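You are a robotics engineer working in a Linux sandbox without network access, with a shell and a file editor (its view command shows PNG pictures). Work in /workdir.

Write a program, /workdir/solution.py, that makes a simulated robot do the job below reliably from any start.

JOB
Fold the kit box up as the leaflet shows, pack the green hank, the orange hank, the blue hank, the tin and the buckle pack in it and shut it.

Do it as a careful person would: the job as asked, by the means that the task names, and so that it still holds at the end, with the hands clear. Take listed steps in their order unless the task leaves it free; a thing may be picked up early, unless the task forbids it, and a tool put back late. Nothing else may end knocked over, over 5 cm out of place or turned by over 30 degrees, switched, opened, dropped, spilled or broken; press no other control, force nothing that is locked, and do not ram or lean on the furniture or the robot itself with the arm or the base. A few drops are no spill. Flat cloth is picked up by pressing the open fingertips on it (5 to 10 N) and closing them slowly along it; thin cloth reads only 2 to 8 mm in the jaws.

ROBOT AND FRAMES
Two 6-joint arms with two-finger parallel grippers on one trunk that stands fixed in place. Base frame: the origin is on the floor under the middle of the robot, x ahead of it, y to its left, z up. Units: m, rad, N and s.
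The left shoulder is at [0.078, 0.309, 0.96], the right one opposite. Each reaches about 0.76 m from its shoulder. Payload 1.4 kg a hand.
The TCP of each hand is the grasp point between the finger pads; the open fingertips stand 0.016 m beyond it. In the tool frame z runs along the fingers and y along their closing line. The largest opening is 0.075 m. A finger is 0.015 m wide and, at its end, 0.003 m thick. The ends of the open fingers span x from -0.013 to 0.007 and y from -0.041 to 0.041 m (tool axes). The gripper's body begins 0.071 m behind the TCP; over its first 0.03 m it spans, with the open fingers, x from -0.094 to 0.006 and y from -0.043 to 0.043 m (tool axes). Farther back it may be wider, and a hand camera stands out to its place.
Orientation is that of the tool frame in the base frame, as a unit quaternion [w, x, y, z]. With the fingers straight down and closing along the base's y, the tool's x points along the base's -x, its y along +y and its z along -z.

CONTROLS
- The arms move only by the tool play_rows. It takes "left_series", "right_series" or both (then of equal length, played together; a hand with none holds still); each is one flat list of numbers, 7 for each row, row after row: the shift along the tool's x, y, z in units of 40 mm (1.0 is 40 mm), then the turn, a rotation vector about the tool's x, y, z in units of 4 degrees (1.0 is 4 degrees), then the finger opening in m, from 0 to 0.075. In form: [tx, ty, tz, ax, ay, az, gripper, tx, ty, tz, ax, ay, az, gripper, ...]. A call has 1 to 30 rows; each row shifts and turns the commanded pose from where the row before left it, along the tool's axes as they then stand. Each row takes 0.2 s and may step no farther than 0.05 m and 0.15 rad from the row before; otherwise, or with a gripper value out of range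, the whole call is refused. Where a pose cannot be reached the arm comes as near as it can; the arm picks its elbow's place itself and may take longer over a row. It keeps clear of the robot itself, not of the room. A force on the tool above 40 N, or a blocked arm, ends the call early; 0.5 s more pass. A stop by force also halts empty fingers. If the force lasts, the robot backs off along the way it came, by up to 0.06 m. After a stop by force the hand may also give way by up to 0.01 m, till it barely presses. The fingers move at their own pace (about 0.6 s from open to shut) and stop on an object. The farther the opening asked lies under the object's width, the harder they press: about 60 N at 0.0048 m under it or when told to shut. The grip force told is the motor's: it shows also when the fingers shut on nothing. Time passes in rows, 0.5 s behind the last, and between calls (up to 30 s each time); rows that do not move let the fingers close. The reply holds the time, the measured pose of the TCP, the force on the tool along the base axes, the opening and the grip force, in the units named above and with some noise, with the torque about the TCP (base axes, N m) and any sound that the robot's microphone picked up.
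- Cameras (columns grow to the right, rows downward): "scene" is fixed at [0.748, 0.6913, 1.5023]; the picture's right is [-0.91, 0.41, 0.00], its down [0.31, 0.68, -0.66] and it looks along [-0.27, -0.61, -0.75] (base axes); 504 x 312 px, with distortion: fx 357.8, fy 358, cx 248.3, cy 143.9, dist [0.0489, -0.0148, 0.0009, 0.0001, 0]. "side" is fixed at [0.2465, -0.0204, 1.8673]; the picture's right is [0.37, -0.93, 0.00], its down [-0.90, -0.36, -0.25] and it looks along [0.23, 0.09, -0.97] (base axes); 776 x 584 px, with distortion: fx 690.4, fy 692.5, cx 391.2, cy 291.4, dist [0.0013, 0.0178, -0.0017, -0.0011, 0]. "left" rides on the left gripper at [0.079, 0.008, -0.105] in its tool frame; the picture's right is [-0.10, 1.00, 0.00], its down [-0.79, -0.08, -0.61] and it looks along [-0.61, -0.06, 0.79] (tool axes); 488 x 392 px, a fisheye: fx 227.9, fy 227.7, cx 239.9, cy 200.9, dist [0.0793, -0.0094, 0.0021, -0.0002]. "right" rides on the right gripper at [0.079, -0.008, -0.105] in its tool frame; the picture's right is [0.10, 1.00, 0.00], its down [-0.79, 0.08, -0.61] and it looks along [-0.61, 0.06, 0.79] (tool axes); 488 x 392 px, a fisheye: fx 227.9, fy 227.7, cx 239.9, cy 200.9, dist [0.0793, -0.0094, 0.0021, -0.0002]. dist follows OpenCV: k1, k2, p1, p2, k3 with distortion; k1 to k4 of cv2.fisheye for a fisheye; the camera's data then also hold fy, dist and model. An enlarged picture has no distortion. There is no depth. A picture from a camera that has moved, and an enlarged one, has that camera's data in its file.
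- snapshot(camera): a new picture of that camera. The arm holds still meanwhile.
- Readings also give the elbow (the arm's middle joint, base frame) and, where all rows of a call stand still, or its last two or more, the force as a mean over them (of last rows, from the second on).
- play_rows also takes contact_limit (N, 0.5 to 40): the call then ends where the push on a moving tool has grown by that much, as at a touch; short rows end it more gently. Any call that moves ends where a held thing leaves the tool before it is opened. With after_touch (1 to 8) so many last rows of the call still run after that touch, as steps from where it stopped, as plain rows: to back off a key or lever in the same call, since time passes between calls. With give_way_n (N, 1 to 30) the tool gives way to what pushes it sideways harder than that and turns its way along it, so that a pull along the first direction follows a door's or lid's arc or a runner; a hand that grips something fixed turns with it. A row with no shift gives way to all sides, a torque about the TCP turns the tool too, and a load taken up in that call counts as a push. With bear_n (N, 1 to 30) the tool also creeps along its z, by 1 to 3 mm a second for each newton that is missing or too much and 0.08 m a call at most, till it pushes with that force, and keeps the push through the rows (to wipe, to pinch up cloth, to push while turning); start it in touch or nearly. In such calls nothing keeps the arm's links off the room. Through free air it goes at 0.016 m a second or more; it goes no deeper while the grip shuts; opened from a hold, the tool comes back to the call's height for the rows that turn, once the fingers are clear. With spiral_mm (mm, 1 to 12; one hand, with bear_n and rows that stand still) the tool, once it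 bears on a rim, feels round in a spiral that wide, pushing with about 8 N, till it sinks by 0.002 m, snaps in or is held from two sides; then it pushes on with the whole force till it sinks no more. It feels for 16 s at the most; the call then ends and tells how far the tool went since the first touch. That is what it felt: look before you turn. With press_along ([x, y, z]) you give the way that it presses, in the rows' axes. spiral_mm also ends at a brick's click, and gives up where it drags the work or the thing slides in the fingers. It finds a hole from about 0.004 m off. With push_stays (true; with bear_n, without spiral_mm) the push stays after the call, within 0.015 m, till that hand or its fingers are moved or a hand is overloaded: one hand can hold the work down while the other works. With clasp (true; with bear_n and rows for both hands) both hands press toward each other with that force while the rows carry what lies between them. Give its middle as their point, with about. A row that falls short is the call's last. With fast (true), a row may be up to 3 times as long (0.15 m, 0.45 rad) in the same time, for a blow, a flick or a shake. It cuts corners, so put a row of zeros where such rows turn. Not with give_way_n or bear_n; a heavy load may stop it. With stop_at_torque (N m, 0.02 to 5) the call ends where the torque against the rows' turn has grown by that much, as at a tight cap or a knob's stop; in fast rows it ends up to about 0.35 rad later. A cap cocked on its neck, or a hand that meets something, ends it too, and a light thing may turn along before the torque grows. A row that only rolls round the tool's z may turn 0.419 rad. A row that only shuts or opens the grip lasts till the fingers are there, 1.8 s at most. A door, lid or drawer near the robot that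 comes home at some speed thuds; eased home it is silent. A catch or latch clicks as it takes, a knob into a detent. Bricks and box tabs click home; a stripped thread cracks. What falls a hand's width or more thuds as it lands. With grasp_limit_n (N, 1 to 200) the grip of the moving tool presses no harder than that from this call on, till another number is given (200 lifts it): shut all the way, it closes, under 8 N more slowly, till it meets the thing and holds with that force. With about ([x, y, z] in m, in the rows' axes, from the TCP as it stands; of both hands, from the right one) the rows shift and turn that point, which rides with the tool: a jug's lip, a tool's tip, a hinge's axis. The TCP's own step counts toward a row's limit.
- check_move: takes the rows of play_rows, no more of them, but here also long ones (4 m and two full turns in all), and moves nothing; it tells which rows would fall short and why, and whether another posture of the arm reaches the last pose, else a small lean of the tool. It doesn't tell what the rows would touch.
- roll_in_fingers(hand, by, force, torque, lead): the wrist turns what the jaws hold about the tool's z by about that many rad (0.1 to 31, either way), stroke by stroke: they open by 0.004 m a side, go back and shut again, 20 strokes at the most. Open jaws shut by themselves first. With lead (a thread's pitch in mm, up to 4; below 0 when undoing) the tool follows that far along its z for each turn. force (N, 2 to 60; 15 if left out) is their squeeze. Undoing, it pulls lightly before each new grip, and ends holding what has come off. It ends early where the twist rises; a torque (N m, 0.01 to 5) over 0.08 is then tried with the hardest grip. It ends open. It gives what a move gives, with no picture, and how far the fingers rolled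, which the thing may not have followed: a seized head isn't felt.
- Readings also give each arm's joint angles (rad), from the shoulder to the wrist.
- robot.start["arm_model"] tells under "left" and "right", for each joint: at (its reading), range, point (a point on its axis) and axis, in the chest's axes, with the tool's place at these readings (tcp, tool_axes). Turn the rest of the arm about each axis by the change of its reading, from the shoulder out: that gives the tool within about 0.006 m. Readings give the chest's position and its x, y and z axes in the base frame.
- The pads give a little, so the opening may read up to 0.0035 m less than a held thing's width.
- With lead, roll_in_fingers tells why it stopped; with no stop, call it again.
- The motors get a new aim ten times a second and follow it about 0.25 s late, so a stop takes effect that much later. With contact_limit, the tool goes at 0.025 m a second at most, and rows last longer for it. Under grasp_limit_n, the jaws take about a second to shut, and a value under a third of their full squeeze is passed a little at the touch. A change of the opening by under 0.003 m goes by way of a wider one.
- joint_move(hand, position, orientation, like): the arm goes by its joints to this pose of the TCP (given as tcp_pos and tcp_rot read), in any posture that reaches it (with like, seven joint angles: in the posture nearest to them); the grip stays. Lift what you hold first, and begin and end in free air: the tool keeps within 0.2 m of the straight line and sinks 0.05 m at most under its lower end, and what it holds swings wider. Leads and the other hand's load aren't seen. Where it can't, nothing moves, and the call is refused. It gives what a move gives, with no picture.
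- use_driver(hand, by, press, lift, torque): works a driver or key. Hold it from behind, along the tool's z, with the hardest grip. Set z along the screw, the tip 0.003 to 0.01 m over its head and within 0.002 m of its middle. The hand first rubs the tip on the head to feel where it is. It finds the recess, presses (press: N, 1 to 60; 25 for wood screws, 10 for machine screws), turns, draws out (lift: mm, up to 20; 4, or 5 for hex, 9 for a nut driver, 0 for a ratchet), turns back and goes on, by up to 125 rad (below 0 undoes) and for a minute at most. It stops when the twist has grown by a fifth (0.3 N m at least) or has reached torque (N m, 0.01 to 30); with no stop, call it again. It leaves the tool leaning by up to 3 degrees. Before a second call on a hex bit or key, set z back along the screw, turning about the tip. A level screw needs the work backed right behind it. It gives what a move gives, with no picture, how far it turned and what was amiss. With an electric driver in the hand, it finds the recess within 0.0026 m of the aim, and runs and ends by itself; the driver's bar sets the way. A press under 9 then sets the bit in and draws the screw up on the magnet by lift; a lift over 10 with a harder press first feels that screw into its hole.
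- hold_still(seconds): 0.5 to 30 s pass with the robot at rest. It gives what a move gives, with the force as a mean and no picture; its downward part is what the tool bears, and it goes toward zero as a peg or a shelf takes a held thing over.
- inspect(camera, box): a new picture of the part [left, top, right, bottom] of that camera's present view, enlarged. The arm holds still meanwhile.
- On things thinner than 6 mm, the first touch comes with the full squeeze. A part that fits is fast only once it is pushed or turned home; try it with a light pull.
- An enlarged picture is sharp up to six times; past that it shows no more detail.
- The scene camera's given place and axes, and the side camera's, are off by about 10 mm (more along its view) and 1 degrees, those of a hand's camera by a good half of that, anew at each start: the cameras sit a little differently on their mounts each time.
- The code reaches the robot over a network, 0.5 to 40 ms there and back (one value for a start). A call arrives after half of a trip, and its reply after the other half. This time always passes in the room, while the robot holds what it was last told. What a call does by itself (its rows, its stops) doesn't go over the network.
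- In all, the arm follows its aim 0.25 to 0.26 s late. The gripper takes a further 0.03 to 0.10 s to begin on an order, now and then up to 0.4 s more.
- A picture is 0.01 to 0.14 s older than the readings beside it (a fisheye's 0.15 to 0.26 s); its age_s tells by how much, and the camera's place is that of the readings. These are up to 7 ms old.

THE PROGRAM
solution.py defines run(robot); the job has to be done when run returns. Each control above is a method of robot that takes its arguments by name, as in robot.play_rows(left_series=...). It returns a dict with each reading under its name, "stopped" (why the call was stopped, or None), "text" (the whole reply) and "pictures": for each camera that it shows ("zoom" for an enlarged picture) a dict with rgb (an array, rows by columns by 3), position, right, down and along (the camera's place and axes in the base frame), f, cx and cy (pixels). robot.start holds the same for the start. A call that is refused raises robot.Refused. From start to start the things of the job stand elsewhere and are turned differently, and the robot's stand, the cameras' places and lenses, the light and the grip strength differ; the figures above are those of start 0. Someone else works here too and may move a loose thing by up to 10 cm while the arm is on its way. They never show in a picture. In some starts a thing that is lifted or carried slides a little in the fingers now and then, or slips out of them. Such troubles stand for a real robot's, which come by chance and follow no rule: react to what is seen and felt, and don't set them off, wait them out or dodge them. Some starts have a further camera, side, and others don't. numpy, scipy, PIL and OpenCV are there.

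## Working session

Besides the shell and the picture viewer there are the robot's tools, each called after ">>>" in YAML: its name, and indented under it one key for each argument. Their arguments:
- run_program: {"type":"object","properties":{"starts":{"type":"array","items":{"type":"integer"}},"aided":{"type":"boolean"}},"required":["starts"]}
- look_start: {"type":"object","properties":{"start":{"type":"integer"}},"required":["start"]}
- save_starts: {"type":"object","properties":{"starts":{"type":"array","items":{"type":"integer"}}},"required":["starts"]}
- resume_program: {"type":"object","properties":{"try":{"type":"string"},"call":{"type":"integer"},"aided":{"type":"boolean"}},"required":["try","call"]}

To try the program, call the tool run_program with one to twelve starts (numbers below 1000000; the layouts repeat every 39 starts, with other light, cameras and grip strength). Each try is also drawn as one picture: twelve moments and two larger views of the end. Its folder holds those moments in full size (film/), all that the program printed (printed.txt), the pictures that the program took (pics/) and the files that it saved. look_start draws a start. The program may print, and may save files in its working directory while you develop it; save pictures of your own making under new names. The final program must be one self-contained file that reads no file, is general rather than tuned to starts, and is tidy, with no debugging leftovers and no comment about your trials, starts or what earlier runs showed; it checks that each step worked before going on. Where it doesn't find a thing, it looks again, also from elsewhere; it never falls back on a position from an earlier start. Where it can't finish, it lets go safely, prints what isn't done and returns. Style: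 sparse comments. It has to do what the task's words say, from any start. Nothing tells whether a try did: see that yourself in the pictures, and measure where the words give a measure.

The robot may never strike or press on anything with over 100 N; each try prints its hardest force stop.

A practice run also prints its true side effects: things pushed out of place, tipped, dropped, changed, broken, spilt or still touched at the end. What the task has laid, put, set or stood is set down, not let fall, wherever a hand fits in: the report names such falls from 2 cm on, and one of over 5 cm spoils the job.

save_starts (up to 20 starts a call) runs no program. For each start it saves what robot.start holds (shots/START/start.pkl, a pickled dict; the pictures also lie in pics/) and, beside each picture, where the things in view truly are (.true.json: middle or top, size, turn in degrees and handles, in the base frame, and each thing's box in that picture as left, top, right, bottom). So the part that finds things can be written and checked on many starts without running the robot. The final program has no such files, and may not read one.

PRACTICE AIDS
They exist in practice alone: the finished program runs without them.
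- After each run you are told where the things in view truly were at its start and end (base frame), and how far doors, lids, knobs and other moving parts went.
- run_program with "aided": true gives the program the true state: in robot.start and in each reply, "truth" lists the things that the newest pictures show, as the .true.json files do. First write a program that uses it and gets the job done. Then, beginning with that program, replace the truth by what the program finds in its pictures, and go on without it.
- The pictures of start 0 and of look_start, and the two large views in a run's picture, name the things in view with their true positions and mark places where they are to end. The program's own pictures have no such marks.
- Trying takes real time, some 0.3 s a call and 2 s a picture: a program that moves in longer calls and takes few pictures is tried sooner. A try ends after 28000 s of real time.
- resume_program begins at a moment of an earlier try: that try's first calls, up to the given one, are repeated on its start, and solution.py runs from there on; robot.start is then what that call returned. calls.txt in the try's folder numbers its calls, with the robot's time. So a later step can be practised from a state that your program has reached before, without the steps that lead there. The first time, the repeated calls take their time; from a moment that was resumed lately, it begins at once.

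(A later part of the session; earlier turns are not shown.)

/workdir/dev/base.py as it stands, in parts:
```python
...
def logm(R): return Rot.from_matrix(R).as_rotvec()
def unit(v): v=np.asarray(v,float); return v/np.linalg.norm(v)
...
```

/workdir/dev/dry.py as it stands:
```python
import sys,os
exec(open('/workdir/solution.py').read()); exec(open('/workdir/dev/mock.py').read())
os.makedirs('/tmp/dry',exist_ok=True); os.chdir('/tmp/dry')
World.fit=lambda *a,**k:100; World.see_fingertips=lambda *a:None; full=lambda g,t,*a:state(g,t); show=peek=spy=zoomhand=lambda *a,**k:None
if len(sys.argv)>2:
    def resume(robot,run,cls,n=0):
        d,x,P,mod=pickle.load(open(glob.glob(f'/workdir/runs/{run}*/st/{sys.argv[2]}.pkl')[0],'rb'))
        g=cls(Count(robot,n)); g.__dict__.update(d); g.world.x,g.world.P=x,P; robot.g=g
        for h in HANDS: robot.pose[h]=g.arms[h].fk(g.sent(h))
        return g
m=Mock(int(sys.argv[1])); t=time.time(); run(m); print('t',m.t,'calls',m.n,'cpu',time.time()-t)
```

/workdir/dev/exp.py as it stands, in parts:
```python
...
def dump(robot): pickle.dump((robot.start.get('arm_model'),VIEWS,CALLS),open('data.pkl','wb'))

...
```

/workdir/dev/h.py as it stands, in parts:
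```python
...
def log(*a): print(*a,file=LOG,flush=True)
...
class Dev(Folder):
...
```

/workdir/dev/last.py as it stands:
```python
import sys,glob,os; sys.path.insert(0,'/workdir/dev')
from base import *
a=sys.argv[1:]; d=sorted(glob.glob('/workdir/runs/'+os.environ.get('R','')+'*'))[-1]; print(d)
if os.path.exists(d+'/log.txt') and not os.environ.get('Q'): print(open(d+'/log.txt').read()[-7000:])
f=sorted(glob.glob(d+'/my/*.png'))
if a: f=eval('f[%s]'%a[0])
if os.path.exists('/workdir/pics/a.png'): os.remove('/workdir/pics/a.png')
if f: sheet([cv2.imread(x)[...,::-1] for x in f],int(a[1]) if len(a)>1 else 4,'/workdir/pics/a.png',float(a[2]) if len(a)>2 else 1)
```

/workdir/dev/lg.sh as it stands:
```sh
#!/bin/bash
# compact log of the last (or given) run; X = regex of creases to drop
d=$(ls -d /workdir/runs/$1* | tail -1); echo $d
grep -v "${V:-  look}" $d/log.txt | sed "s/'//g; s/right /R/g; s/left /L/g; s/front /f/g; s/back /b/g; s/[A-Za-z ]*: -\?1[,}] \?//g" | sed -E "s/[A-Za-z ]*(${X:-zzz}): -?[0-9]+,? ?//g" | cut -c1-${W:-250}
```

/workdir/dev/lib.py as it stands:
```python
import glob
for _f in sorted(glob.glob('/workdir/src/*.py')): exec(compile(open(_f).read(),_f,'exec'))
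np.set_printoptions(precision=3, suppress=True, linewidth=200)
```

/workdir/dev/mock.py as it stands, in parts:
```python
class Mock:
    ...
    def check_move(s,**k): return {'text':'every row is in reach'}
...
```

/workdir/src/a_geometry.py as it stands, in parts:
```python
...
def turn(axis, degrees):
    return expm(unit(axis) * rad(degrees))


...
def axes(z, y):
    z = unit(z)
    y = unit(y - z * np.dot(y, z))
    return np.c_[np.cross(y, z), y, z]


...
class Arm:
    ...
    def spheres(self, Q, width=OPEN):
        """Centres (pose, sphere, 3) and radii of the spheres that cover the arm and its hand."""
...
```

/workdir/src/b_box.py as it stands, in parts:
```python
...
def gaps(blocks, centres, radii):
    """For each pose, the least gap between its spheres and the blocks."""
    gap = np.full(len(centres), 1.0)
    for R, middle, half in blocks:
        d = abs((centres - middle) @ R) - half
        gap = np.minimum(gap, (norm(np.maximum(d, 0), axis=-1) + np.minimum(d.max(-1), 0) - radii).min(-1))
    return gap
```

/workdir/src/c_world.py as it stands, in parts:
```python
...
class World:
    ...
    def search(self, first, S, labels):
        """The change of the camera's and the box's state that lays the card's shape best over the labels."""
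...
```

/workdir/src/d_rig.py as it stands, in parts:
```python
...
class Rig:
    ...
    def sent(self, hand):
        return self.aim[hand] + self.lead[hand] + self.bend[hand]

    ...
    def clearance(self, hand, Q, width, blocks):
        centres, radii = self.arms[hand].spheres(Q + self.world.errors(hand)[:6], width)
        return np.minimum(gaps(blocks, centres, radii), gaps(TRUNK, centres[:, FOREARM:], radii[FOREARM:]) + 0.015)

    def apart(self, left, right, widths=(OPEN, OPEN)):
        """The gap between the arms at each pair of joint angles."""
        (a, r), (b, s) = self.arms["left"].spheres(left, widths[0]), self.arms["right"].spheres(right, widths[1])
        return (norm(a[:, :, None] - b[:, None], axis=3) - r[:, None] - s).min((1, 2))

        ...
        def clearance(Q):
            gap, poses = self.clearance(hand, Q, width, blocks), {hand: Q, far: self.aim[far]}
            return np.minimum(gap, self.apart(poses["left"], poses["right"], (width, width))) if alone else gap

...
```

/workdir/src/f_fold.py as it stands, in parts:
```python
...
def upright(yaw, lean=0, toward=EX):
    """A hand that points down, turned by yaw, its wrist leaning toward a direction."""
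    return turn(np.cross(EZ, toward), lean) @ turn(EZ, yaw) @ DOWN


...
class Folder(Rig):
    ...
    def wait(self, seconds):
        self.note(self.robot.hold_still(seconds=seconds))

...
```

```bash
cd /workdir && X='ear|wall top|inner wall|fwall|side' W=260 V=zzz dev/lg.sh;  Q=1 python3 dev/last.py ':' 5 .7
```

```text
/workdir/runs/062_start10
from /workdir/runs/060_start10/st/675.4.pkl 675.4
679 rest L tip -47 259 199 | miss 3 -2 1 | F -1 -0 -3 | w 0.1 g 41 R tip -6 -24 2 | miss 5 2 1 | F 1 -1 21 | w 0.0 g 24 {lid flap: 96,bwall: 35} [(0.421, -0.06, 3.0, 0)]
  look 2 L0.97 {bwall: 34, lid: 10, flap: 97,Lwing: 89,Rwing: 96} [410.032 -52.118   4.524]
keep  t 679.1 call 357
1.6666666666666665 (-40, 1, 20, -15)
  look 3 L0.91 {bwall: 34, lid: 10, flap: 97,Lwing: 89,Rwing: 96} [409.927 -52.8     4.472]
685 95 L tip -41 53 184 | miss 1 -4 5 | F -5 4 -2 | w 66.3 g 0 R tip -6 -23 2 | miss 5 2 1 | F -0 0 21 | w 0.0 g 24 {lid flap: 96,lid: 15, Llid wing: 89,bwall: 80} [(0.421, -0.06, 3.0, 0)]
WHY [Lhand out of reach, approached as far as the arm can: row 2 (row 2: the arm would meet the other arm; short by 0.009 m and 0.0 rad)]
an arm fell short of its aim
/workdir/runs/062_start10
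```

View /workdir/pics/a.png

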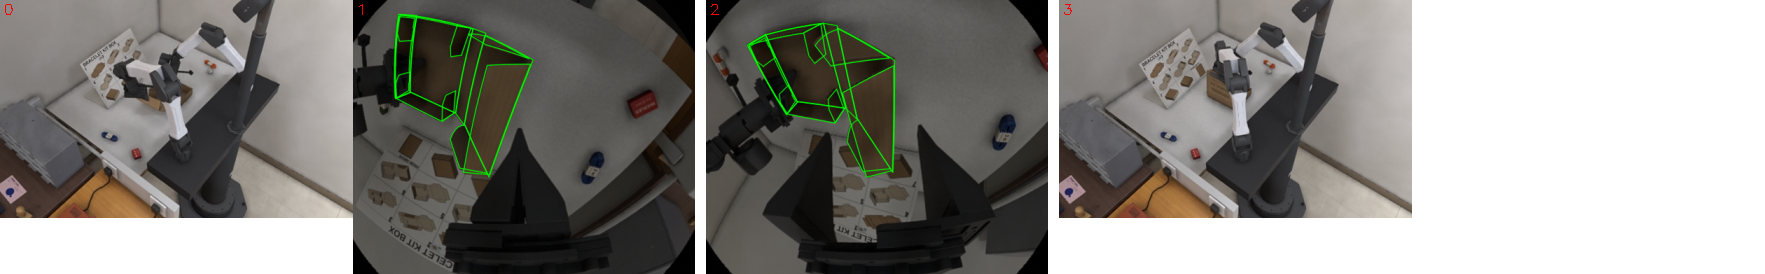

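```bash
cd /workdir && cat > solution.py <<'E'
exec(open('/workdir/dev/h.py').read())
import re
def run(robot):
    t0=time.time(); log('wall start',t0)
    g=Dev(robot); rng=np.random.default_rng(int(abs(robot.start['left_tcp_pos'][0])*1e4)); out=[]
    def probe(h,P,R):
        poses=[g.arms[h].fk(g.sent(h))]+[(p,R) for p in P]
        rows=np.array([[*(A.T@(b-a)/.04),*(logm(A.T@B)/rad(4)),g.width[h]] for (a,A),(b,B) in zip(poses,poses[1:])]).round(5)
        try: t=robot.check_move(**{h+'_series':rows.ravel().tolist()})['text']
        except robot.Refused as e: t='refused '+str(e)
        return t
    def rot(): return upright(rng.uniform(0,360),rng.uniform(0,45),turn(EZ,rng.uniform(0,360))@EX)
    g.go({'left':Key(np.array([.35,.45,.95]),DOWN,0.),'right':Key(np.array([.42,-.15,.85]),DOWN,0.)})
    n=0
    while n<40:
        R=rot(); p=np.array([.42,rng.uniform(-.2,.1),rng.uniform(.75,.84)]); X=p-np.outer(np.arange(0,.3,.004),EX)
        Q,room=g.arms['right'].ik(X,[R]*len(X)); c,r=g.arms['right'].spheres(Q,0.); gap=gaps(TRUNK,c[:,FOREARM:],r[FOREARM:])
        k=np.flatnonzero(gap<.06)
        if not len(k) or k[0]<1 or k[0]+24>len(X) or room[:k[0]+20].min()<.05: continue
        idx=[0]+list(range(k[0],k[0]+24)); t=probe('right',X[idx],R); n+=1
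        out.append(('trunk',Q[idx],None,t))
    for j in range(4):
        while True:
            R=rot(); p=np.array([.43,-.1,.8]); q,room=g.arms['right'].ik(p,R)
            if room[0]>.2 and g.clearance('right',q,0.,[TABLE_TOP])[0]>.03: break
        g.go({'left':Key(np.array([.42,.3,.9]),DOWN,0.),'right':Key(p,R,0.)}); n=0
        while n<14:
            R=rot(); p=np.array([rng.uniform(.36,.5),.3,rng.uniform(.76,.92)]); X=p-np.outer(np.arange(0,.45,.004),EY)
            Q,room=g.arms['left'].ik(X,[R]*len(X)); gap=g.apart(Q,g.sent('right'),(0.,0.)); k=np.flatnonzero(gap<.06)
            if not len(k) or k[0]<1 or k[0]+24>len(X) or room[:k[0]+20].min()<.05: continue
            idx=[0]+list(range(k[0],k[0]+24)); t=probe('left',X[idx],R); n+=1
            out.append(('arm',Q[idx],(g.sent('right'),g.q['right']),t))
    pickle.dump(out,open('probe.pkl','wb')); log('wall probes',time.time()); g.wait(20); log('wall end',time.time())
E
python3 dev/dry.py 10 2>&1 | cut -c1-100 | tail
```

```text
wall start 1797947051.4728725
wall probes 1797947052.8062901
wall end 1797947052.8072364
t 32.3 calls 5 cpu 1.3344435691833496
```

>>> run_program:
  starts: [10,0,1,2,3,4]

```text
start 10: the program ran to its end; ended at 37 s after 102 calls; force stops 0; side effects: none; picture: runs/063_start10/film.png
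truly, at the start (base frame, m): kit box middle [0.41, -0.068, 0.741], turned 4.0 degrees; green hank middle [0.61, -0.254, 0.75], turned 169.0 degrees; kit box inside top [0.41, -0.066, 0.743], turned 4.0 degrees; orange hank middle [0.394, -0.451, 0.75], turned 175.0 degrees; blue hank middle [0.473, 0.386, 0.75], turned 14.0 degrees; tin middle [0.353, -0.39, 0.749], turned 160.0 degrees; buckle pack middle [0.289, 0.377, 0.749], turned -29.0 degrees; cord end fuser plug middle [0.28, 0.553, 0.83], turned 180.0 degrees; kit box left front ear middle [0.29, -0.185, 0.741], turned to -0.0 degrees (shut 90.0, open 0.0); kit box inner wall middle [0.422, -0.235, 0.741], turned to -0.0 degrees (shut 90.0, open 0.0); kit box wall top middle [0.42, -0.206, 0.741], turned to -0.0 degrees (shut 90.0, open 0.0); top right parts cabinet drawer middle [0.495, 0.665, 0.904], slid to 0.0 (shut 0.0, open 0.125); kit box front wall middle [0.418, -0.176, 0.741], turned to -0.0 degrees (shut 90.0, open 0.0); middle right parts cabinet drawer middle [0.495, 0.665, 0.84], slid to 0.0 (shut 0.0, open 0.125); kit box left side middle [0.282, -0.078, 0.741], turned to 0.0 degrees (shut 90.0, open 0.0); cord end fuser cord middle [0.279, 0.641, 0.76]
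truly, at the end (base frame, m): kit box middle [0.41, -0.068, 0.741], turned 4.0 degrees; green hank middle [0.61, -0.254, 0.75], turned 169.0 degrees; kit box inside top [0.41, -0.066, 0.743], turned 4.0 degrees; orange hank middle [0.394, -0.451, 0.75], turned 175.0 degrees; blue hank middle [0.473, 0.386, 0.75], turned 14.0 degrees; tin middle [0.353, -0.39, 0.749], turned 160.0 degrees; buckle pack middle [0.289, 0.377, 0.749], turned -29.0 degrees; kit box front wall middle [0.418, -0.176, 0.741], turned to -0.0 degrees (shut 90.0, open 0.0); kit box wall top middle [0.42, -0.206, 0.741], turned to -0.0 degrees (shut 90.0, open 0.0); kit box right side middle [0.537, -0.058, 0.741], turned to 0.0 degrees (shut 90.0, open 0.0); kit box inner wall middle [0.422, -0.235, 0.741], turned to -0.0 degrees (shut 90.0, open 0.0); kit box right front ear middle [0.545, -0.165, 0.741], turned to -0.0 degrees (shut 90.0, open 0.0); kit box left side middle [0.282, -0.078, 0.741], turned to 0.0 degrees (shut 90.0, open 0.0); kit box back wall middle [0.401, 0.04, 0.741], turned to -0.0 degrees (shut 90.0, open 0.0); kit box left front ear middle [0.29, -0.185, 0.741], turned to -0.0 degrees (shut 90.0, open 0.0); kit box lid flap middle [0.386, 0.241, 0.741], turned to 0.0 degrees (shut 90.0, open 0.0)
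truly, parts that move: kit box left front ear turns from 90 (shut) to 0 (open) degrees: -0 at the start, -0 to -0 on the way, -0 at the end; kit box inner wall turns from 90 (shut) to 0 (open) degrees: -0 at the start, -0 to -0 on the way, -0 at the end; kit box wall top turns from 90 (shut) to 0 (open) degrees: -0 at the start, -0 to -0 on the way, -0 at the end; top right parts cabinet drawer slides from 0 (shut) to 125 (open) mm: 0 at the start, 0 to 0 on the way, 0 at the end; kit box front wall turns from 90 (shut) to 0 (open) degrees: -0 at the start, -0 to -0 on the way, -0 at the end; middle right parts cabinet drawer slides from 0 (shut) to 125 (open) mm: 0 at the start, 0 to 0 on the way, 0 at the end; kit box left side turns from 90 (shut) to 0 (open) degrees: 0 at the start, 0 to 0 on the way, 0 at the end; kit box right front ear turns from 90 (shut) to 0 (open) degrees: -0 at the start, -0 to -0 on the way, -0 at the end

start 0: the program ran to its end; ended at 34 s after 102 calls; force stops 0; side effects: none; picture: runs/063_start0/film.png
truly, at the start (base frame, m): kit box middle [0.477, -0.028, 0.741], turned 5.0 degrees; green hank middle [0.458, -0.31, 0.75], turned 135.0 degrees; kit box inside top [0.477, -0.026, 0.743], turned 5.0 degrees; orange hank middle [0.44, -0.417, 0.75], turned 129.0 degrees; blue hank middle [0.595, 0.379, 0.75], turned 136.0 degrees; tin middle [0.575, -0.369, 0.749], turned -84.0 degrees; buckle pack middle [0.365, 0.397, 0.749], turned -157.0 degrees; cord end fuser plug middle [0.38, 0.553, 0.83], turned 180.0 degrees; charging pad plug middle [0.1, 0.553, 0.83], turned 180.0 degrees; kit box left front ear middle [0.359, -0.146, 0.741], turned to -0.0 degrees (shut 90.0, open 0.0); cord end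 fuser cord middle [0.379, 0.641, 0.76]; kit box lid flap middle [0.451, 0.281, 0.741], turned to 0.0 degrees (shut 90.0, open 0.0); kit box left side middle [0.349, -0.039, 0.741], turned to 0.0 degrees (shut 90.0, open 0.0); kit box left lid wing middle [0.342, 0.176, 0.741], turned to 0.0 degrees (shut 90.0, open 0.0); kit box wall top middle [0.489, -0.166, 0.741], turned to -0.0 degrees (shut 90.0, open 0.0); kit box front wall middle [0.486, -0.136, 0.741], turned to -0.0 degrees (shut 90.0, open 0.0)
truly, at the end (base frame, m): kit box middle [0.477, -0.028, 0.741], turned 5.0 degrees; green hank middle [0.458, -0.31, 0.75], turned 135.0 degrees; kit box inside top [0.477, -0.026, 0.743], turned 5.0 degrees; orange hank middle [0.44, -0.417, 0.75], turned 129.0 degrees; blue hank middle [0.595, 0.379, 0.75], turned 136.0 degrees; tin middle [0.575, -0.369, 0.749], turned -84.0 degrees; buckle pack middle [0.365, 0.397, 0.749], turned -157.0 degrees; kit box front wall middle [0.486, -0.136, 0.741], turned to -0.0 degrees (shut 90.0, open 0.0); kit box left front ear middle [0.359, -0.146, 0.741], turned to -0.0 degrees (shut 90.0, open 0.0); kit box wall top middle [0.489, -0.166, 0.741], turned to -0.0 degrees (shut 90.0, open 0.0); kit box left side middle [0.349, -0.039, 0.741], turned to 0.0 degrees (shut 90.0, open 0.0); kit box inner wall middle [0.492, -0.195, 0.741], turned to -0.0 degrees (shut 90.0, open 0.0); kit box lid flap middle [0.451, 0.281, 0.741], turned to 0.0 degrees (shut 90.0, open 0.0); kit box back wall middle [0.468, 0.08, 0.741], turned to -0.0 degrees (shut 90.0, open 0.0); kit box lid middle [0.459, 0.182, 0.741], turned to 0.0 degrees (shut 90.0, open 0.0); kit box right front ear middle [0.614, -0.124, 0.741], turned to -0.0 degrees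 (shut 90.0, open 0.0)
truly, parts that move: kit box left front ear turns from 90 (shut) to 0 (open) degrees: -0 at the start, -0 to -0 on the way, -0 at the end; kit box lid flap turns from 90 (shut) to 0 (open) degrees: 0 at the start, 0 to 0 on the way, 0 at the end; kit box left side turns from 90 (shut) to 0 (open) degrees: 0 at the start, 0 to 0 on the way, 0 at the end; kit box left lid wing turns from 90 (shut) to 0 (open) degrees: 0 at the start, 0 to 0 on the way, 0 at the end; kit box wall top turns from 90 (shut) to 0 (open) degrees: -0 at the start, -0 to -0 on the way, -0 at the end; kit box front wall turns from 90 (shut) to 0 (open) degrees: -0 at the start, -0 to -0 on the way, -0 at the end; kit box inner wall turns from 90 (shut) to 0 (open) degrees: -0 at the start, -0 to -0 on the way, -0 at the end; kit box right front ear turns from 90 (shut) to 0 (open) degrees: -0 at the start, -0 to -0 on the way, -0 at the end

start 1: the program ran to its end; ended at 38 s after 102 calls; force stops 0; side effects: none; picture: runs/063_start1/film.png
truly, at the start (base frame, m): kit box middle [0.514, 0.044, 0.741], turned 19.0 degrees; green hank middle [0.577, -0.301, 0.75], turned -21.0 degrees; kit box inside top [0.514, 0.045, 0.743], turned 19.0 degrees; orange hank middle [0.432, -0.267, 0.75], turned 51.0 degrees; blue hank middle [0.351, 0.372, 0.75], turned -178.0 degrees; tin middle [0.638, -0.233, 0.749], turned -93.0 degrees; buckle pack middle [0.565, 0.406, 0.749], turned -170.0 degrees; kit box left lid wing middle [0.332, 0.207, 0.741], turned to 0.0 degrees (shut 90.0, open 0.0); kit box left back ear middle [0.358, 0.103, 0.741], turned to 0.0 degrees (shut 90.0, open 0.0); kit box left front ear middle [0.429, -0.1, 0.741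], turned to -0.0 degrees (shut 90.0, open 0.0); kit box left side middle [0.393, 0.001, 0.741], turned to 0.0 degrees (shut 90.0, open 0.0); kit box lid middle [0.444, 0.243, 0.741], turned to 0.0 degrees (shut 90.0, open 0.0); kit box back wall middle [0.478, 0.146, 0.741], turned to -0.0 degrees (shut 90.0, open 0.0); kit box lid flap middle [0.411, 0.336, 0.741], turned to 0.0 degrees (shut 90.0, open 0.0); kit box front wall middle [0.55, -0.058, 0.741], turned to -0.0 degrees (shut 90.0, open 0.0); kit box wall top middle [0.56, -0.087, 0.741], turned to -0.0 degrees (shut 90.0, open 0.0)
truly, at the end (base frame, m): kit box middle [0.514, 0.044, 0.741], turned 19.0 degrees; green hank middle [0.577, -0.301, 0.75], turned -21.0 degrees; kit box inside top [0.514, 0.045, 0.743], turned 19.0 degrees; orange hank middle [0.432, -0.267, 0.75], turned 51.0 degrees; blue hank middle [0.351, 0.372, 0.75], turned -178.0 degrees; tin middle [0.638, -0.233, 0.749], turned -93.0 degrees; buckle pack middle [0.565, 0.406, 0.749], turned -170.0 degrees; kit box left front ear middle [0.429, -0.1, 0.741], turned to -0.0 degrees (shut 90.0, open 0.0); kit box left side middle [0.393, 0.001, 0.741], turned to 0.0 degrees (shut 90.0, open 0.0); kit box front wall middle [0.55, -0.058, 0.741], turned to -0.0 degrees (shut 90.0, open 0.0); kit box wall top middle [0.56, -0.087, 0.741], turned to -0.0 degrees (shut 90.0, open 0.0); kit box inner wall middle [0.57, -0.114, 0.741], turned to -0.0 degrees (shut 90.0, open 0.0); kit box lid flap middle [0.411, 0.336, 0.741], turned to 0.0 degrees (shut 90.0, open 0.0); kit box lid middle [0.444, 0.243, 0.741], turned to 0.0 degrees (shut 90.0, open 0.0); kit box left lid wing middle [0.332, 0.207, 0.741], turned to 0.0 degrees (shut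 90.0, open 0.0); kit box right lid wing middle [0.554, 0.285, 0.741], turned to 0.0 degrees (shut 90.0, open 0.0)
truly, parts that move: kit box left lid wing turns from 90 (shut) to 0 (open) degrees: 0 at the start, 0 to 0 on the way, 0 at the end; kit box left back ear turns from 90 (shut) to 0 (open) degrees: 0 at the start, 0 to 0 on the way, 0 at the end; kit box left front ear turns from 90 (shut) to 0 (open) degrees: -0 at the start, -0 to -0 on the way, -0 at the end; kit box left side turns from 90 (shut) to 0 (open) degrees: 0 at the start, 0 to 0 on the way, 0 at the end; kit box lid turns from 90 (shut) to 0 (open) degrees: 0 at the start, 0 to 0 on the way, 0 at the end; kit box back wall turns from 90 (shut) to 0 (open) degrees: -0 at the start, -0 to -0 on the way, -0 at the end; kit box lid flap turns from 90 (shut) to 0 (open) degrees: 0 at the start, 0 to 0 on the way, 0 at the end; kit box front wall turns from 90 (shut) to 0 (open) degrees: -0 at the start, -0 to -0 on the way, -0 at the end

start 2: the program ran to its end; ended at 33 s after 102 calls; force stops 0; side effects: none; picture: runs/063_start2/film.png
truly, at the start (base frame, m): kit box middle [0.495, -0.026, 0.741], turned -14.0 degrees; green hank middle [0.427, -0.333, 0.75], turned 19.0 degrees; kit box inside top [0.495, -0.024, 0.743], turned -14.0 degrees; orange hank middle [0.522, -0.46, 0.75], turned -41.0 degrees; blue hank middle [0.376, 0.381, 0.75], turned -94.0 degrees; tin middle [0.422, -0.49, 0.749], turned 75.0 degrees; buckle pack middle [0.451, 0.366, 0.749], turned 130.0 degrees; kit box left back ear middle [0.397, 0.11, 0.741], turned to 0.0 degrees (shut 90.0, open 0.0); kit box left front ear middle [0.344, -0.099, 0.741], turned to -0.0 degrees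 (shut 90.0, open 0.0); kit box left side middle [0.37, 0.006, 0.741], turned to 0.0 degrees (shut 90.0, open 0.0); kit box inner wall middle [0.454, -0.188, 0.741], turned to -0.0 degrees (shut 90.0, open 0.0); kit box wall top middle [0.461, -0.16, 0.741], turned to -0.0 degrees (shut 90.0, open 0.0); kit box front wall middle [0.468, -0.131, 0.741], turned to -0.0 degrees (shut 90.0, open 0.0); kit box left lid wing middle [0.433, 0.211, 0.741], turned to 0.0 degrees (shut 90.0, open 0.0); kit box back wall middle [0.521, 0.079, 0.741], turned to -0.0 degrees (shut 90.0, open 0.0); kit box lid middle [0.546, 0.179, 0.741], turned to 0.0 degrees (shut 90.0, open 0.0)
truly, at the end (base frame, m): kit box middle [0.495, -0.026, 0.741], turned -14.0 degrees; green hank middle [0.427, -0.333, 0.75], turned 19.0 degrees; kit box inside top [0.495, -0.024, 0.743], turned -14.0 degrees; orange hank middle [0.522, -0.46, 0.75], turned -41.0 degrees; blue hank middle [0.376, 0.381, 0.75], turned -94.0 degrees; tin middle [0.422, -0.49, 0.749], turned 75.0 degrees; buckle pack middle [0.451, 0.366, 0.749], turned 130.0 degrees; kit box front wall middle [0.468, -0.131, 0.741], turned to -0.0 degrees (shut 90.0, open 0.0); kit box wall top middle [0.461, -0.16, 0.741], turned to -0.0 degrees (shut 90.0, open 0.0); kit box left front ear middle [0.344, -0.099, 0.741], turned to -0.0 degrees (shut 90.0, open 0.0); kit box inner wall middle [0.454, -0.188, 0.741], turned to -0.0 degrees (shut 90.0, open 0.0); kit box left side middle [0.37, 0.006, 0.741], turned to 0.0 degrees (shut 90.0, open 0.0); kit box right front ear middle [0.593, -0.161, 0.741], turned to -0.0 degrees (shut 90.0, open 0.0); kit box left lid wing middle [0.433, 0.211, 0.741], turned to 0.0 degrees (shut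 90.0, open 0.0); kit box right side middle [0.619, -0.057, 0.741], turned to 0.0 degrees (shut 90.0, open 0.0); kit box back wall middle [0.521, 0.079, 0.741], turned to -0.0 degrees (shut 90.0, open 0.0)
truly, parts that move: kit box left back ear turns from 90 (shut) to 0 (open) degrees: 0 at the start, 0 to 0 on the way, 0 at the end; kit box left front ear turns from 90 (shut) to 0 (open) degrees: -0 at the start, -0 to -0 on the way, -0 at the end; kit box left side turns from 90 (shut) to 0 (open) degrees: 0 at the start, 0 to 0 on the way, 0 at the end; kit box inner wall turns from 90 (shut) to 0 (open) degrees: -0 at the start, -0 to -0 on the way, -0 at the end; kit box wall top turns from 90 (shut) to 0 (open) degrees: -0 at the start, -0 to -0 on the way, -0 at the end; kit box front wall turns from 90 (shut) to 0 (open) degrees: -0 at the start, -0 to -0 on the way, -0 at the end; kit box left lid wing turns from 90 (shut) to 0 (open) degrees: 0 at the start, 0 to 0 on the way, 0 at the end; kit box back wall turns from 90 (shut) to 0 (open) degrees: -0 at the start, -0 to -0 on the way, -0 at the end

start 3: the program ran to its end; ended at 34 s after 102 calls; force stops 0; side effects: none; picture: runs/063_start3/film.png
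truly, at the start (base frame, m): kit box middle [0.449, -0.044, 0.741], turned 2.0 degrees; green hank middle [0.389, -0.373, 0.75], turned -62.0 degrees; kit box inside top [0.449, -0.043, 0.743], turned 2.0 degrees; orange hank middle [0.493, -0.458, 0.75], turned 155.0 degrees; blue hank middle [0.475, 0.364, 0.75], turned -125.0 degrees; tin middle [0.596, -0.356, 0.749], turned 77.0 degrees; buckle pack middle [0.634, 0.275, 0.749], turned -3.0 degrees; cord end fuser plug middle [0.38, 0.553, 0.83], turned 180.0 degrees; kit box left front ear middle [0.324, -0.156, 0.741], turned to -0.0 degrees (shut 90.0, open 0.0); charging pad plug middle [0.1, 0.553, 0.83], turned 180.0 degrees; kit box inner wall middle [0.454, -0.212, 0.741], turned to -0.0 degrees (shut 90.0, open 0.0); kit box wall top middle [0.453, -0.182, 0.741], turned to -0.0 degrees (shut 90.0, open 0.0); kit box front wall middle [0.452, -0.152, 0.741], turned to -0.0 degrees (shut 90.0, open 0.0); kit box left side middle [0.321, -0.048, 0.741], turned to 0.0 degrees (shut 90.0, open 0.0); kit box lid flap middle [0.44, 0.265, 0.741], turned to 0.0 degrees (shut 90.0, open 0.0); cord end fuser cord middle [0.379, 0.641, 0.76]
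truly, at the end (base frame, m): kit box middle [0.449, -0.044, 0.741], turned 2.0 degrees; green hank middle [0.389, -0.373, 0.75], turned -62.0 degrees; kit box inside top [0.449, -0.043, 0.743], turned 2.0 degrees; orange hank middle [0.493, -0.458, 0.75], turned 155.0 degrees; blue hank middle [0.475, 0.364, 0.75], turned -125.0 degrees; tin middle [0.596, -0.356, 0.749], turned 77.0 degrees; buckle pack middle [0.634, 0.275, 0.749], turned -3.0 degrees; kit box front wall middle [0.452, -0.152, 0.741], turned to -0.0 degrees (shut 90.0, open 0.0); kit box wall top middle [0.453, -0.182, 0.741], turned to -0.0 degrees (shut 90.0, open 0.0); kit box inner wall middle [0.454, -0.212, 0.741], turned to -0.0 degrees (shut 90.0, open 0.0); kit box left front ear middle [0.324, -0.156, 0.741], turned to -0.0 degrees (shut 90.0, open 0.0); kit box left side middle [0.321, -0.048, 0.741], turned to 0.0 degrees (shut 90.0, open 0.0); kit box right front ear middle [0.58, -0.148, 0.741], turned to -0.0 degrees (shut 90.0, open 0.0); kit box lid flap middle [0.44, 0.265, 0.741], turned to 0.0 degrees (shut 90.0, open 0.0); kit box right side middle [0.577, -0.04, 0.741], turned to 0.0 degrees (shut 90.0, open 0.0); kit box back wall middle [0.446, 0.064, 0.741], turned to -0.0 degrees (shut 90.0, open 0.0)
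truly, parts that move: kit box left front ear turns from 90 (shut) to 0 (open) degrees: -0 at the start, -0 to -0 on the way, -0 at the end; kit box inner wall turns from 90 (shut) to 0 (open) degrees: -0 at the start, -0 to -0 on the way, -0 at the end; kit box wall top turns from 90 (shut) to 0 (open) degrees: -0 at the start, -0 to -0 on the way, -0 at the end; kit box front wall turns from 90 (shut) to 0 (open) degrees: -0 at the start, -0 to -0 on the way, -0 at the end; kit box left side turns from 90 (shut) to 0 (open) degrees: 0 at the start, 0 to 0 on the way, 0 at the end; kit box lid flap turns from 90 (shut) to 0 (open) degrees: 0 at the start, 0 to 0 on the way, 0 at the end; kit box right front ear turns from 90 (shut) to 0 (open) degrees: -0 at the start, -0 to -0 on the way, -0 at the end; kit box right side turns from 90 (shut) to 0 (open) degrees: 0 at the start, 0 to 0 on the way, 0 at the end

start 4: the program ran to its end; ended at 33 s after 102 calls; force stops 0; side effects: none; picture: runs/063_start4/film.png
truly, at the start (base frame, m): kit box middle [0.457, 0.024, 0.741], turned 27.0 degrees; green hank middle [0.484, -0.23, 0.75], turned -146.0 degrees; kit box inside top [0.456, 0.026, 0.743], turned 27.0 degrees; orange hank middle [0.434, -0.341, 0.75], turned -73.0 degrees; blue hank middle [0.586, 0.444, 0.75], turned 99.0 degrees; tin middle [0.521, -0.387, 0.749], turned -58.0 degrees; buckle pack middle [0.694, 0.391, 0.749], turned 149.0 degrees; kit box left front ear middle [0.392, -0.13, 0.741], turned to -0.0 degrees (shut 90.0, open 0.0); kit box left side middle [0.343, -0.034, 0.741], turned to 0.0 degrees (shut 90.0, open 0.0); cord end fuser plug middle [0.38, 0.653, 0.83], turned 180.0 degrees; kit box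 wall top middle [0.52, -0.099, 0.741], turned to -0.0 degrees (shut 90.0, open 0.0); kit box front wall middle [0.506, -0.072, 0.741], turned to -0.0 degrees (shut 90.0, open 0.0); kit box inner wall middle [0.533, -0.125, 0.741], turned to -0.0 degrees (shut 90.0, open 0.0); charging pad plug middle [0.1, 0.653, 0.83], turned 180.0 degrees; kit box lid flap middle [0.315, 0.3, 0.741], turned to 0.0 degrees (shut 90.0, open 0.0); kit box left back ear middle [0.294, 0.061, 0.741], turned to 0.0 degrees (shut 90.0, open 0.0)
truly, at the end (base frame, m): kit box middle [0.457, 0.024, 0.741], turned 27.0 degrees; green hank middle [0.484, -0.23, 0.75], turned -146.0 degrees; kit box inside top [0.456, 0.026, 0.743], turned 27.0 degrees; orange hank middle [0.434, -0.341, 0.75], turned -73.0 degrees; blue hank middle [0.586, 0.444, 0.75], turned 99.0 degrees; tin middle [0.521, -0.387, 0.749], turned -58.0 degrees; buckle pack middle [0.694, 0.391, 0.749], turned 149.0 degrees; kit box left front ear middle [0.392, -0.13, 0.741], turned to -0.0 degrees (shut 90.0, open 0.0); kit box front wall middle [0.506, -0.072, 0.741], turned to -0.0 degrees (shut 90.0, open 0.0); kit box wall top middle [0.52, -0.099, 0.741], turned to -0.0 degrees (shut 90.0, open 0.0); kit box inner wall middle [0.533, -0.125, 0.741], turned to -0.0 degrees (shut 90.0, open 0.0); kit box left side middle [0.343, -0.034, 0.741], turned to 0.0 degrees (shut 90.0, open 0.0); kit box right lid wing middle [0.463, 0.269, 0.741], turned to 0.0 degrees (shut 90.0, open 0.0); kit box lid middle [0.36, 0.212, 0.741], turned to -0.0 degrees (shut 90.0, open 0.0); kit box lid flap middle [0.315, 0.3, 0.741], turned to 0.0 degrees (shut 90.0, open 0.0); kit box left back ear middle [0.294, 0.061, 0.741],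 turned to 0.0 degrees (shut 90.0, open 0.0)
truly, parts that move: kit box left front ear turns from 90 (shut) to 0 (open) degrees: -0 at the start, -0 to -0 on the way, -0 at the end; kit box left side turns from 90 (shut) to 0 (open) degrees: 0 at the start, 0 to 0 on the way, 0 at the end; kit box wall top turns from 90 (shut) to 0 (open) degrees: -0 at the start, -0 to -0 on the way, -0 at the end; kit box front wall turns from 90 (shut) to 0 (open) degrees: -0 at the start, -0 to -0 on the way, -0 at the end; kit box inner wall turns from 90 (shut) to 0 (open) degrees: -0 at the start, -0 to -0 on the way, -0 at the end; kit box lid flap turns from 90 (shut) to 0 (open) degrees: 0 at the start, 0 to 0 on the way, 0 at the end; kit box left back ear turns from 90 (shut) to 0 (open) degrees: 0 at the start, 0 to 0 on the way, 0 at the end; kit box right front ear turns from 90 (shut) to 0 (open) degrees: -0 at the start, -0 to -0 on the way, -0 at the end
```

```bash
cd /workdir; for d in $(ls -d runs/* | tail -6); do echo $d; cat $d/log.txt | tr '\n' ' '; echo; done
```

```text
runs/063_start0
wall start 1797947102.968801 wall probes 1797947122.668787 wall end 1797947130.327245 
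runs/063_start1
wall start 1797947120.2914393 wall probes 1797947141.183381 wall end 1797947148.5960257 
runs/063_start10
wall start 1797947103.3832865 wall probes 1797947123.6843524 wall end 1797947131.398325 
runs/063_start2
wall start 1797947120.2135475 wall probes 1797947139.4528546 wall end 1797947146.8300726 
runs/063_start3
wall start 1797947102.7482464 wall probes 1797947122.1406891 wall end 1797947129.671405 
runs/063_start4
wall start 1797947102.4356172 wall probes 1797947120.7399006 wall end 1797947128.0520575 
```

```bash
cd /workdir && cat > /tmp/t.py <<'E'
exec(open('/workdir/dev/h.py').read()); exec(open('/workdir/dev/mock.py').read())
import re
D=[]
for f in glob.glob('/workdir/runs/063*/probe.pkl'):
    n=int(f.split('start')[1].split('/')[0]); g=Dev(Mock(n))
    for kind,Q,o,t in pickle.load(open(f,'rb')):
        m=re.search(r'\(row (\d+): ([^;]*);',t)
        if not m: D.append((kind,None,t)); continue
        k=int(m.group(1))-1
        if k<2: D.append((kind,'first',m.group(2))); continue
        if kind=='trunk':
            c,r=g.arms['right'].spheres(Q[k],0.); gp=[gaps(TRUNK,c[:,i:i+1],r[i:i+1])[0] for i in range(FOREARM,len(r))]
            D.append((kind,round(min(gp)*1e3),FOREARM+int(np.argmin(gp)),m.group(2),c[0,FOREARM+int(np.argmin(gp))]))
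        else:
            (a,r),(b,s)=g.arms['left'].spheres(Q[k],0.),g.arms['right'].spheres(o[0],0.)
            G=cdist(a[0],b[0])-r[:,None]-s; i,j=np.unravel_index(G.argmin(),G.shape)
            D.append((kind,round(G.min()*1e3),(int(min(i,j)),int(max(i,j))),m.group(2)))
from collections import defaultdict
S=defaultdict(list)
for d in D:
    if isinstance(d[1],int): S[(d[0],d[2],d[3])].append(d[1])
    else: S[(d[0],d[1],d[2][:60])].append(0)
for k in sorted(S,key=str): print(k,len(S[k]),np.percentile(S[k],[0,25,50,75,100]).round())
E
python3 /tmp/t.py
```

```text
('arm', (10, 10), 'the arm would meet the other arm') 26 [-16. -12. -10.  -6.   1.]
('arm', (10, 11), 'the arm would meet the other arm') 15 [-12.  -8.  -2.   2.  10.]
('arm', (10, 12), 'the arm would meet the other arm') 8 [-13. -10. -10.  -4.   1.]
('arm', (10, 13), 'the arm would meet the other arm') 13 [-18. -13.  -3.  11.  17.]
('arm', (10, 14), 'the arm would meet the other arm') 17 [-22. -12.  -8.  -2.  17.]
('arm', (10, 15), 'the arm would meet the other arm') 8 [-28. -20. -12. -10.  -8.]
('arm', (10, 16), 'the arm would meet the other arm') 1 [-15. -15. -15. -15. -15.]
('arm', (10, 17), 'the arm would meet the other arm') 1 [-5. -5. -5. -5. -5.]
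('arm', (10, 18), 'the arm would meet the other arm') 20 [-26. -18. -14.  -8.   0.]
('arm', (10, 23), 'the arm would meet the other arm') 1 [-8. -8. -8. -8. -8.]
('arm', (10, 26), 'the arm would meet the other arm') 1 [5. 5. 5. 5. 5.]
('arm', (11, 13), 'the arm would meet the other arm') 3 [-9. -8. -8. -5. -2.]
('arm', (11, 14), 'the arm would meet the other arm') 3 [-4.  2.  7.  7.  7.]
('arm', (11, 15), 'the arm would meet the other arm') 1 [-4. -4. -4. -4. -4.]
('arm', (11, 18), 'the arm would meet the other arm') 3 [-14. -14. -13.  -6.   0.]
('arm', (12, 18), 'the arm would meet the other arm') 1 [-12. -12. -12. -12. -12.]
('arm', (13, 13), 'the arm would meet the other arm') 1 [-22. -22. -22. -22. -22.]
('arm', (13, 14), 'the arm would meet the other arm') 7 [-26. -18. -16. -14.  -9.]
('arm', (13, 15), 'the arm would meet the other arm') 4 [-27. -20. -14. -11. -11.]
('arm', (13, 16), 'the arm would meet the other arm') 1 [-20. -20. -20. -20. -20.]
('arm', (13, 18), 'the arm would meet the other arm') 2 [-27. -19. -10.  -2.   6.]
('arm', (13, 25), 'the arm would meet the other arm') 1 [-20. -20. -20. -20. -20.]
('arm', (14, 14), 'the arm would meet the other arm') 2 [-15. -12.  -9.  -6.  -3.]
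('arm', (14, 15), 'the arm would meet the other arm') 3 [-22. -18. -15.  -6.   2.]
('arm', (14, 21), 'the arm would meet the other arm') 1 [-13. -13. -13. -13. -13.]
('arm', (14, 27), 'the arm would meet the other arm') 2 [-18. -16. -14. -11.  -9.]
('arm', (15, 18), 'the arm would meet the other arm') 1 [-6. -6. -6. -6. -6.]
('arm', (15, 22), 'the arm would meet the other arm') 1 [-12. -12. -12. -12. -12.]
('arm', (16, 18), 'the arm would meet the other arm') 1 [-9. -9. -9. -9. -9.]
('arm', (6, 10), 'the arm would meet the other arm') 1 [-14. -14. -14. -14. -14.]
('arm', (7, 10), 'the arm would meet the other arm') 4 [-15. -13. -10.  -7.  -4.]
('arm', (8, 10), 'the arm would meet the other arm') 2 [1. 2. 2. 2. 3.]
('arm', (8, 13), 'the arm would meet the other arm') 1 [0. 0. 0. 0. 0.]
('arm', (8, 18), 'the arm would meet the other arm') 1 [-4. -4. -4. -4. -4.]
('arm', (9, 10), 'the arm would meet the other arm') 8 [-2.  0.  6.  8. 13.]
('arm', (9, 13), 'the arm would meet the other arm') 2 [ 3.  6.  8. 10. 13.]
('arm', None, 'every row is in reach') 168 [0. 0. 0. 0. 0.]
('trunk', 12, "the arm would meet the robot's body") 9 [-31. -28. -22. -18. -10.]
('trunk', 14, "the arm would meet the robot's body") 43 [-35. -14. -10.  -6.   1.]
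('trunk', 15, "the arm would meet the robot's body") 4 [-30. -21. -14.  -8.  -5.]
('trunk', 16, "the arm would meet the robot's body") 15 [-35. -22. -18. -14.  -7.]
('trunk', 18, "the arm would meet the robot's body") 50 [-34. -16.  -7.  -0.   4.]
('trunk', 7, "the arm would meet the robot's body") 1 [-29. -29. -29. -29. -29.]
('trunk', None, 'every row is in reach') 118 [0. 0. 0. 0. 0.]
```

```bash
cd /workdir && cat > /tmp/fit.py <<'E'
exec(open('/workdir/dev/h.py').read()); exec(open('/workdir/dev/mock.py').read())
import re
from scipy.optimize import least_squares
def frames(arm,q):
    p,R,P,A=arm.fk(q,True)
    # link frames: forearm (origin J4, x along forearm), link4 (origin wrist), link5 (origin wrist), tool
    wrist=P[5]+A[5]*(A[5]@(P[4]-P[5]))
    f=unit(P[3]-P[2]); F2=(np.c_[f,A[1],np.cross(f,A[1])],P[3])
    n=unit(A[4]); F3=(np.c_[n,A[3],np.cross(n,A[3])],wrist)
    F4=(np.c_[A[4],np.cross(A[5],A[4]),A[5]],wrist)
    return [F2,F3,F4,(R,p)]
g=Dev(Mock(10)); arm=g.arms['left']; q=arm.q0; Fr=frames(arm,q); c,r=arm.spheres(q,0.)
link={5:0,6:0,7:0,8:0,9:0,10:1,11:1,12:2}; link.update({i:3 for i in range(13,len(r))})
L=np.array([link[i] for i in range(5,len(r))]); X0=np.array([[*(Fr[link[i]][0].T@(c[0,i]-Fr[link[i]][1])),r[i]] for i in range(5,len(r))])
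print((X0*1e3).round())
T=[];Am=[]
for f in glob.glob('/workdir/runs/06[34]*/probe.pkl'):
    n=int(f.split('start')[1].split('/')[0]); g=Dev(Mock(n))
    for kind,Q,o,t in pickle.load(open(f,'rb')):
        m=re.search(r'\(row (\d+): ([^;]*);',t); k=int(m.group(1))-1 if m else None
        if k is not None and (k<2 or 'meet' not in m.group(2)): continue
        qs=[((Q[k]+Q[k-1])/2,0)] if k else [(Q[j],1) for j in (-1,-5)]
        for q,ineq in qs:
            if kind=='trunk': T.append((frames(g.arms['right'],q),ineq))
            else: Am.append((frames(g.arms['left'],q),frames(g.arms['right'],o[0]),ineq))
def stack(F): return np.array([[f[0] for f in x] for x in F])[:,L],np.array([[f[1] for f in x] for x in F])[:,L]
TR,Tt=stack([x[0] for x in T]); Ti=np.array([x[1] for x in T]); AR,At=stack([x[0] for x in Am]); BR,Bt=stack([x[1] for x in Am]); Ai=np.array([x[2] for x in Am])
def res(v,show=False,soft=.002):
    X=X0+v[:-3].reshape(-1,4); tr=v[-3:]
    C=np.einsum('nsij,sj->nsi',TR,X[:,:3])+Tt
    top,bot,fr=.92+tr[0],.8+tr[1],.158+tr[2]
    d=np.stack([C[...,0]-fr,np.maximum(C[...,2]-top,bot-C[...,2])],-1); gt=norm(np.maximum(d,0),axis=-1)+np.minimum(d.max(-1),0)-X[:,3]
    a=np.einsum('nsij,sj->nsi',AR,X[:,:3])+At; b=np.einsum('nsij,sj->nsi',BR,X[:,:3])+Bt
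    ga=(norm(a[:,:,None]-b[:,None],axis=3)-X[:,3][:,None]-X[:,3]).reshape(len(a),-1)
    sm=lambda G:G.min(1)-soft*np.log(np.exp(-(G-G.min(1)[:,None])/soft).sum(1))
    gt,ga=sm(gt),sm(ga)
    if show:
        for nm,G,I in (('trunk',gt,Ti),('arm',ga,Ai)): print(nm,'hit',(np.percentile(G[I==0],[0,5,25,50,75,95,100])*1e3).round(),'free',(np.percentile(G[I==1],[0,5,25,50])*1e3).round())
    return np.r_[np.where(Ti,np.minimum(gt,0),gt)/.003,np.where(Ai,np.minimum(ga,0),ga)/.003,v/.012]
v=np.zeros(X0.size+3); res(v,True,1e-4)
s=least_squares(res,v,loss='soft_l1',max_nfev=25); res(s.x,True,1e-4)
for l,a,b in zip(L,X0,X0+s.x[:-3].reshape(-1,4)): print(l,(a*1e3).round(),(b*1e3).round())
print(s.x[-3:])
E
time python3 /tmp/fit.py | tail -33
```

```text
 [  -3.   -2.   10.    6.]
 [  -3.    1.   10.    6.]]
trunk hit [-59. -42. -28. -13.  -5.   3.   6.] free [-46. -36. -33. -19.]
arm hit [-26. -18.  -7.   5.  16.  48.  61.] free [-34. -28. -14.  -5.]
trunk hit [-13.  -3.  -1.   0.   2.   7.  14.] free [-11.  -0.   9.  20.]
arm hit [-12.  -5.  -1.   0.   3.  11.  16.] free [-9. -2.  7. 15.]
0 [-178.   -0.   44.   40.] [-178.   -0.   44.   40.]
0 [-131.   -0.   32.   40.] [-129.   -3.   34.   36.]
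0 [-83.  -0.  20.  40.] [-89.  -5.  20.  35.]
0 [-40.  -0.  10.  40.] [-31.  -6.   8.  46.]
0 [ 0.  0.  0. 40.] [ 5.  2. -8. 45.]
1 [62.  0. -0. 40.] [ 89. -20. -10.  11.]
1 [35.  0. 37. 35.] [ 87. -17.  40.   8.]
2 [ 0.  0.  0. 38.] [-77.   0. -13.  32.]
3 [-70. -29. -90.  27.] [-95. -23. -93.  13.]
3 [-70.  29. -90.  27.] [-80.  38. -74.   7.]
3 [-18. -29. -90.  27.] [-18. -24. -91.  11.]
3 [-18.  29. -90.  27.] [  4.  20. -72.  15.]
3 [ -45.    0. -125.   36.] [ -53.   -2. -130.   29.]
3 [  81.    0. -108.   26.] [  90.   -4. -122.   10.]
3 [  50.    0. -115.   14.] [ 47.   0. -93.  12.]
3 [  20.    0. -120.   12.] [  18.    2. -121.   14.]
3 [-38. -12. -56.  17.] [-32. -15. -60.   5.]
3 [-38.  12. -56.  17.] [-53.  14. -60.  20.]
3 [-10. -11. -45.  15.] [-27. -21. -39.   5.]
3 [-10.  11. -45.  15.] [-10.  12. -48.  11.]
3 [ -8.  -5. -20.  12.] [ 6. -8. -0.  2.]
3 [ -8.   5. -20.  12.] [-13.   6. -22.   7.]
3 [-4. -2. -3.  9.] [-7. -2.  0.  5.]
3 [-4.  2. -3.  9.] [-6.  4. -1.  4.]
3 [-3. -2. 10.  6.] [-5.  0.  8.  1.]
3 [-3.  1. 10.  6.] [ 2.  3. 17.  1.]
[-0.059 -0.012  0.003]
real	0m23.509s
user	0m19.472s
sys	0m6.051s
```

```bash
cd /workdir && python3 - <<'E'
exec(open('/workdir/dev/h.py').read()); exec(open('/workdir/dev/mock.py').read())
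for n in (10,0,3):
  g=Dev(Mock(n))
  for h in HANDS:
    a=g.arms[h]; print(n,h,a.axes.round(2).tolist(),(a.points[4]-a.wrist).round(3), (a.points[3]-a.wrist).round(3),(a.points[5]-a.wrist).round(3),(a.p-a.wrist).round(3))
E
```

```text
10 left [[0.0, 0.0, -1.0], [-0.46, 0.89, 0.0], [-0.46, 0.89, 0.0], [-0.46, 0.89, 0.0], [0.89, 0.46, 0.01], [-0.0, -0.02, 1.0]] [0.035 0.018 0.001] [-0.001 -0.     0.074] [ 0.     0.001 -0.035] [-0.043  0.003 -0.167]
10 right [[0.0, 0.0, 1.0], [-0.19, 0.98, 0.0], [-0.19, 0.98, 0.0], [-0.19, 0.98, 0.0], [-0.98, -0.19, -0.01], [0.0, 0.01, -1.0]] [0.039 0.007 0.   ] [-0.    -0.     0.074] [ 0.     0.    -0.035] [-0.043  0.002 -0.166]
0 left [[0.0, 0.0, -1.0], [-0.47, 0.88, 0.0], [-0.47, 0.88, 0.0], [-0.47, 0.88, 0.0], [0.88, 0.47, -0.0], [0.01, -0.01, 1.0]] [ 0.035  0.019 -0.   ] [0.    0.    0.074] [-0.     0.    -0.035] [-0.045  0.001 -0.166]
0 right [[0.0, 0.0, 1.0], [-0.4, 0.92, 0.0], [-0.4, 0.92, 0.0], [-0.4, 0.92, 0.0], [-0.92, -0.4, 0.0], [-0.0, 0.01, -1.0]] [ 0.036  0.016 -0.   ] [0.    0.    0.074] [-0.     0.    -0.035] [-0.045  0.001 -0.166]
3 left [[0.0, 0.0, -1.0], [-0.42, 0.91, 0.0], [-0.42, 0.91, 0.0], [-0.42, 0.91, 0.0], [0.91, 0.42, -0.01], [0.01, -0.01, 1.0]] [ 0.036  0.017 -0.   ] [0.001 0.    0.074] [-0.001  0.    -0.035] [-0.046  0.002 -0.166]
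3 right [[0.0, 0.0, 1.0], [-0.23, 0.97, 0.0], [-0.23, 0.97, 0.0], [-0.23, 0.97, 0.0], [-0.97, -0.23, -0.01], [0.01, 0.01, -1.0]] [0.038 0.009 0.   ] [-0.001 -0.     0.074] [ 0.     0.    -0.035] [-0.043  0.002 -0.167]
```

```bash
cd /workdir && python3 - <<'E'
s=open('/tmp/fit.py').read()
s=s.replace("n=unit(A[4]); F3","n=unit(P[4]-wrist); z=unit(P[5]-wrist); F3").replace("F4=(np.c_[A[4],np.cross(A[5],A[4]),A[5]],wrist)","F4=(np.c_[n,np.cross(z,n),z],wrist)")
open('/tmp/fit.py','w').write(s)
E
time python3 /tmp/fit.py | tail -31
```

```text
trunk hit [-33. -30. -16.  -9.  -4.   3.   6.] free [-36. -35. -32. -19.]
arm hit [-26. -21. -12.  -7.  -0.  11.  18.] free [-34. -28. -14.  -5.]
trunk hit [-5. -4. -1.  0.  2.  4. 12.] free [-6.  3. 12. 21.]
arm hit [-10.  -5.  -1.   1.   4.  11.  20.] free [-7. -1.  7. 15.]
0 [-178.   -0.   44.   40.] [-179.   -1.   44.   39.]
0 [-131.   -0.   32.   40.] [-130.   -7.   34.   33.]
0 [-83.  -0.  20.  40.] [-82.  -7.  23.  33.]
0 [-40.  -0.  10.  40.] [-28.  -2.  53.  42.]
0 [ 0.  0.  0. 40.] [ 7.  2. -5. 46.]
1 [62.  0.  0. 40.] [74. -0. -3. 29.]
1 [35.  0. 37. 35.] [72.  1. 23. 30.]
2 [ 0.  0.  0. 38.] [19.  2. 20. 29.]
3 [-70. -29. -90.  27.] [ -63.  -12. -101.   24.]
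3 [-70.  29. -90.  27.] [-82.  36. -72.   4.]
3 [-18. -29. -90.  27.] [ -19.  -27. -107.   15.]
3 [-18.  29. -90.  27.] [ -4.  -8. -82.  27.]
3 [ -45.    0. -125.   36.] [-66.  19. -98.  15.]
3 [  81.    0. -108.   26.] [  86.   -5. -120.   11.]
3 [  50.    0. -115.   14.] [  49.   -5. -115.    7.]
3 [  20.    0. -120.   12.] [  1.  19. -75.  13.]
3 [-38. -12. -56.  17.] [-100.  -12.  -47.   -1.]
3 [-38.  12. -56.  17.] [-45.  13. -53.  13.]
3 [-10. -11. -45.  15.] [-14. -21. -60.   8.]
3 [-10.  11. -45.  15.] [ -9.  10. -48.  10.]
3 [ -8.  -5. -20.  12.] [ -8.  -3. -22.   1.]
3 [ -8.   5. -20.  12.] [  8.   2. -17.   7.]
3 [-4. -2. -3.  9.] [-3.  2. -3.  0.]
3 [-4.  2. -3.  9.] [-4.  4. -1.  3.]
3 [-3. -2. 10.  6.] [-2.  0.  8.  4.]
3 [-3.  1. 10.  6.] [-0. 12. 36.  4.]
[-0.06   0.004  0.007]
real	0m26.578s
user	0m22.046s
sys	0m6.735s
```

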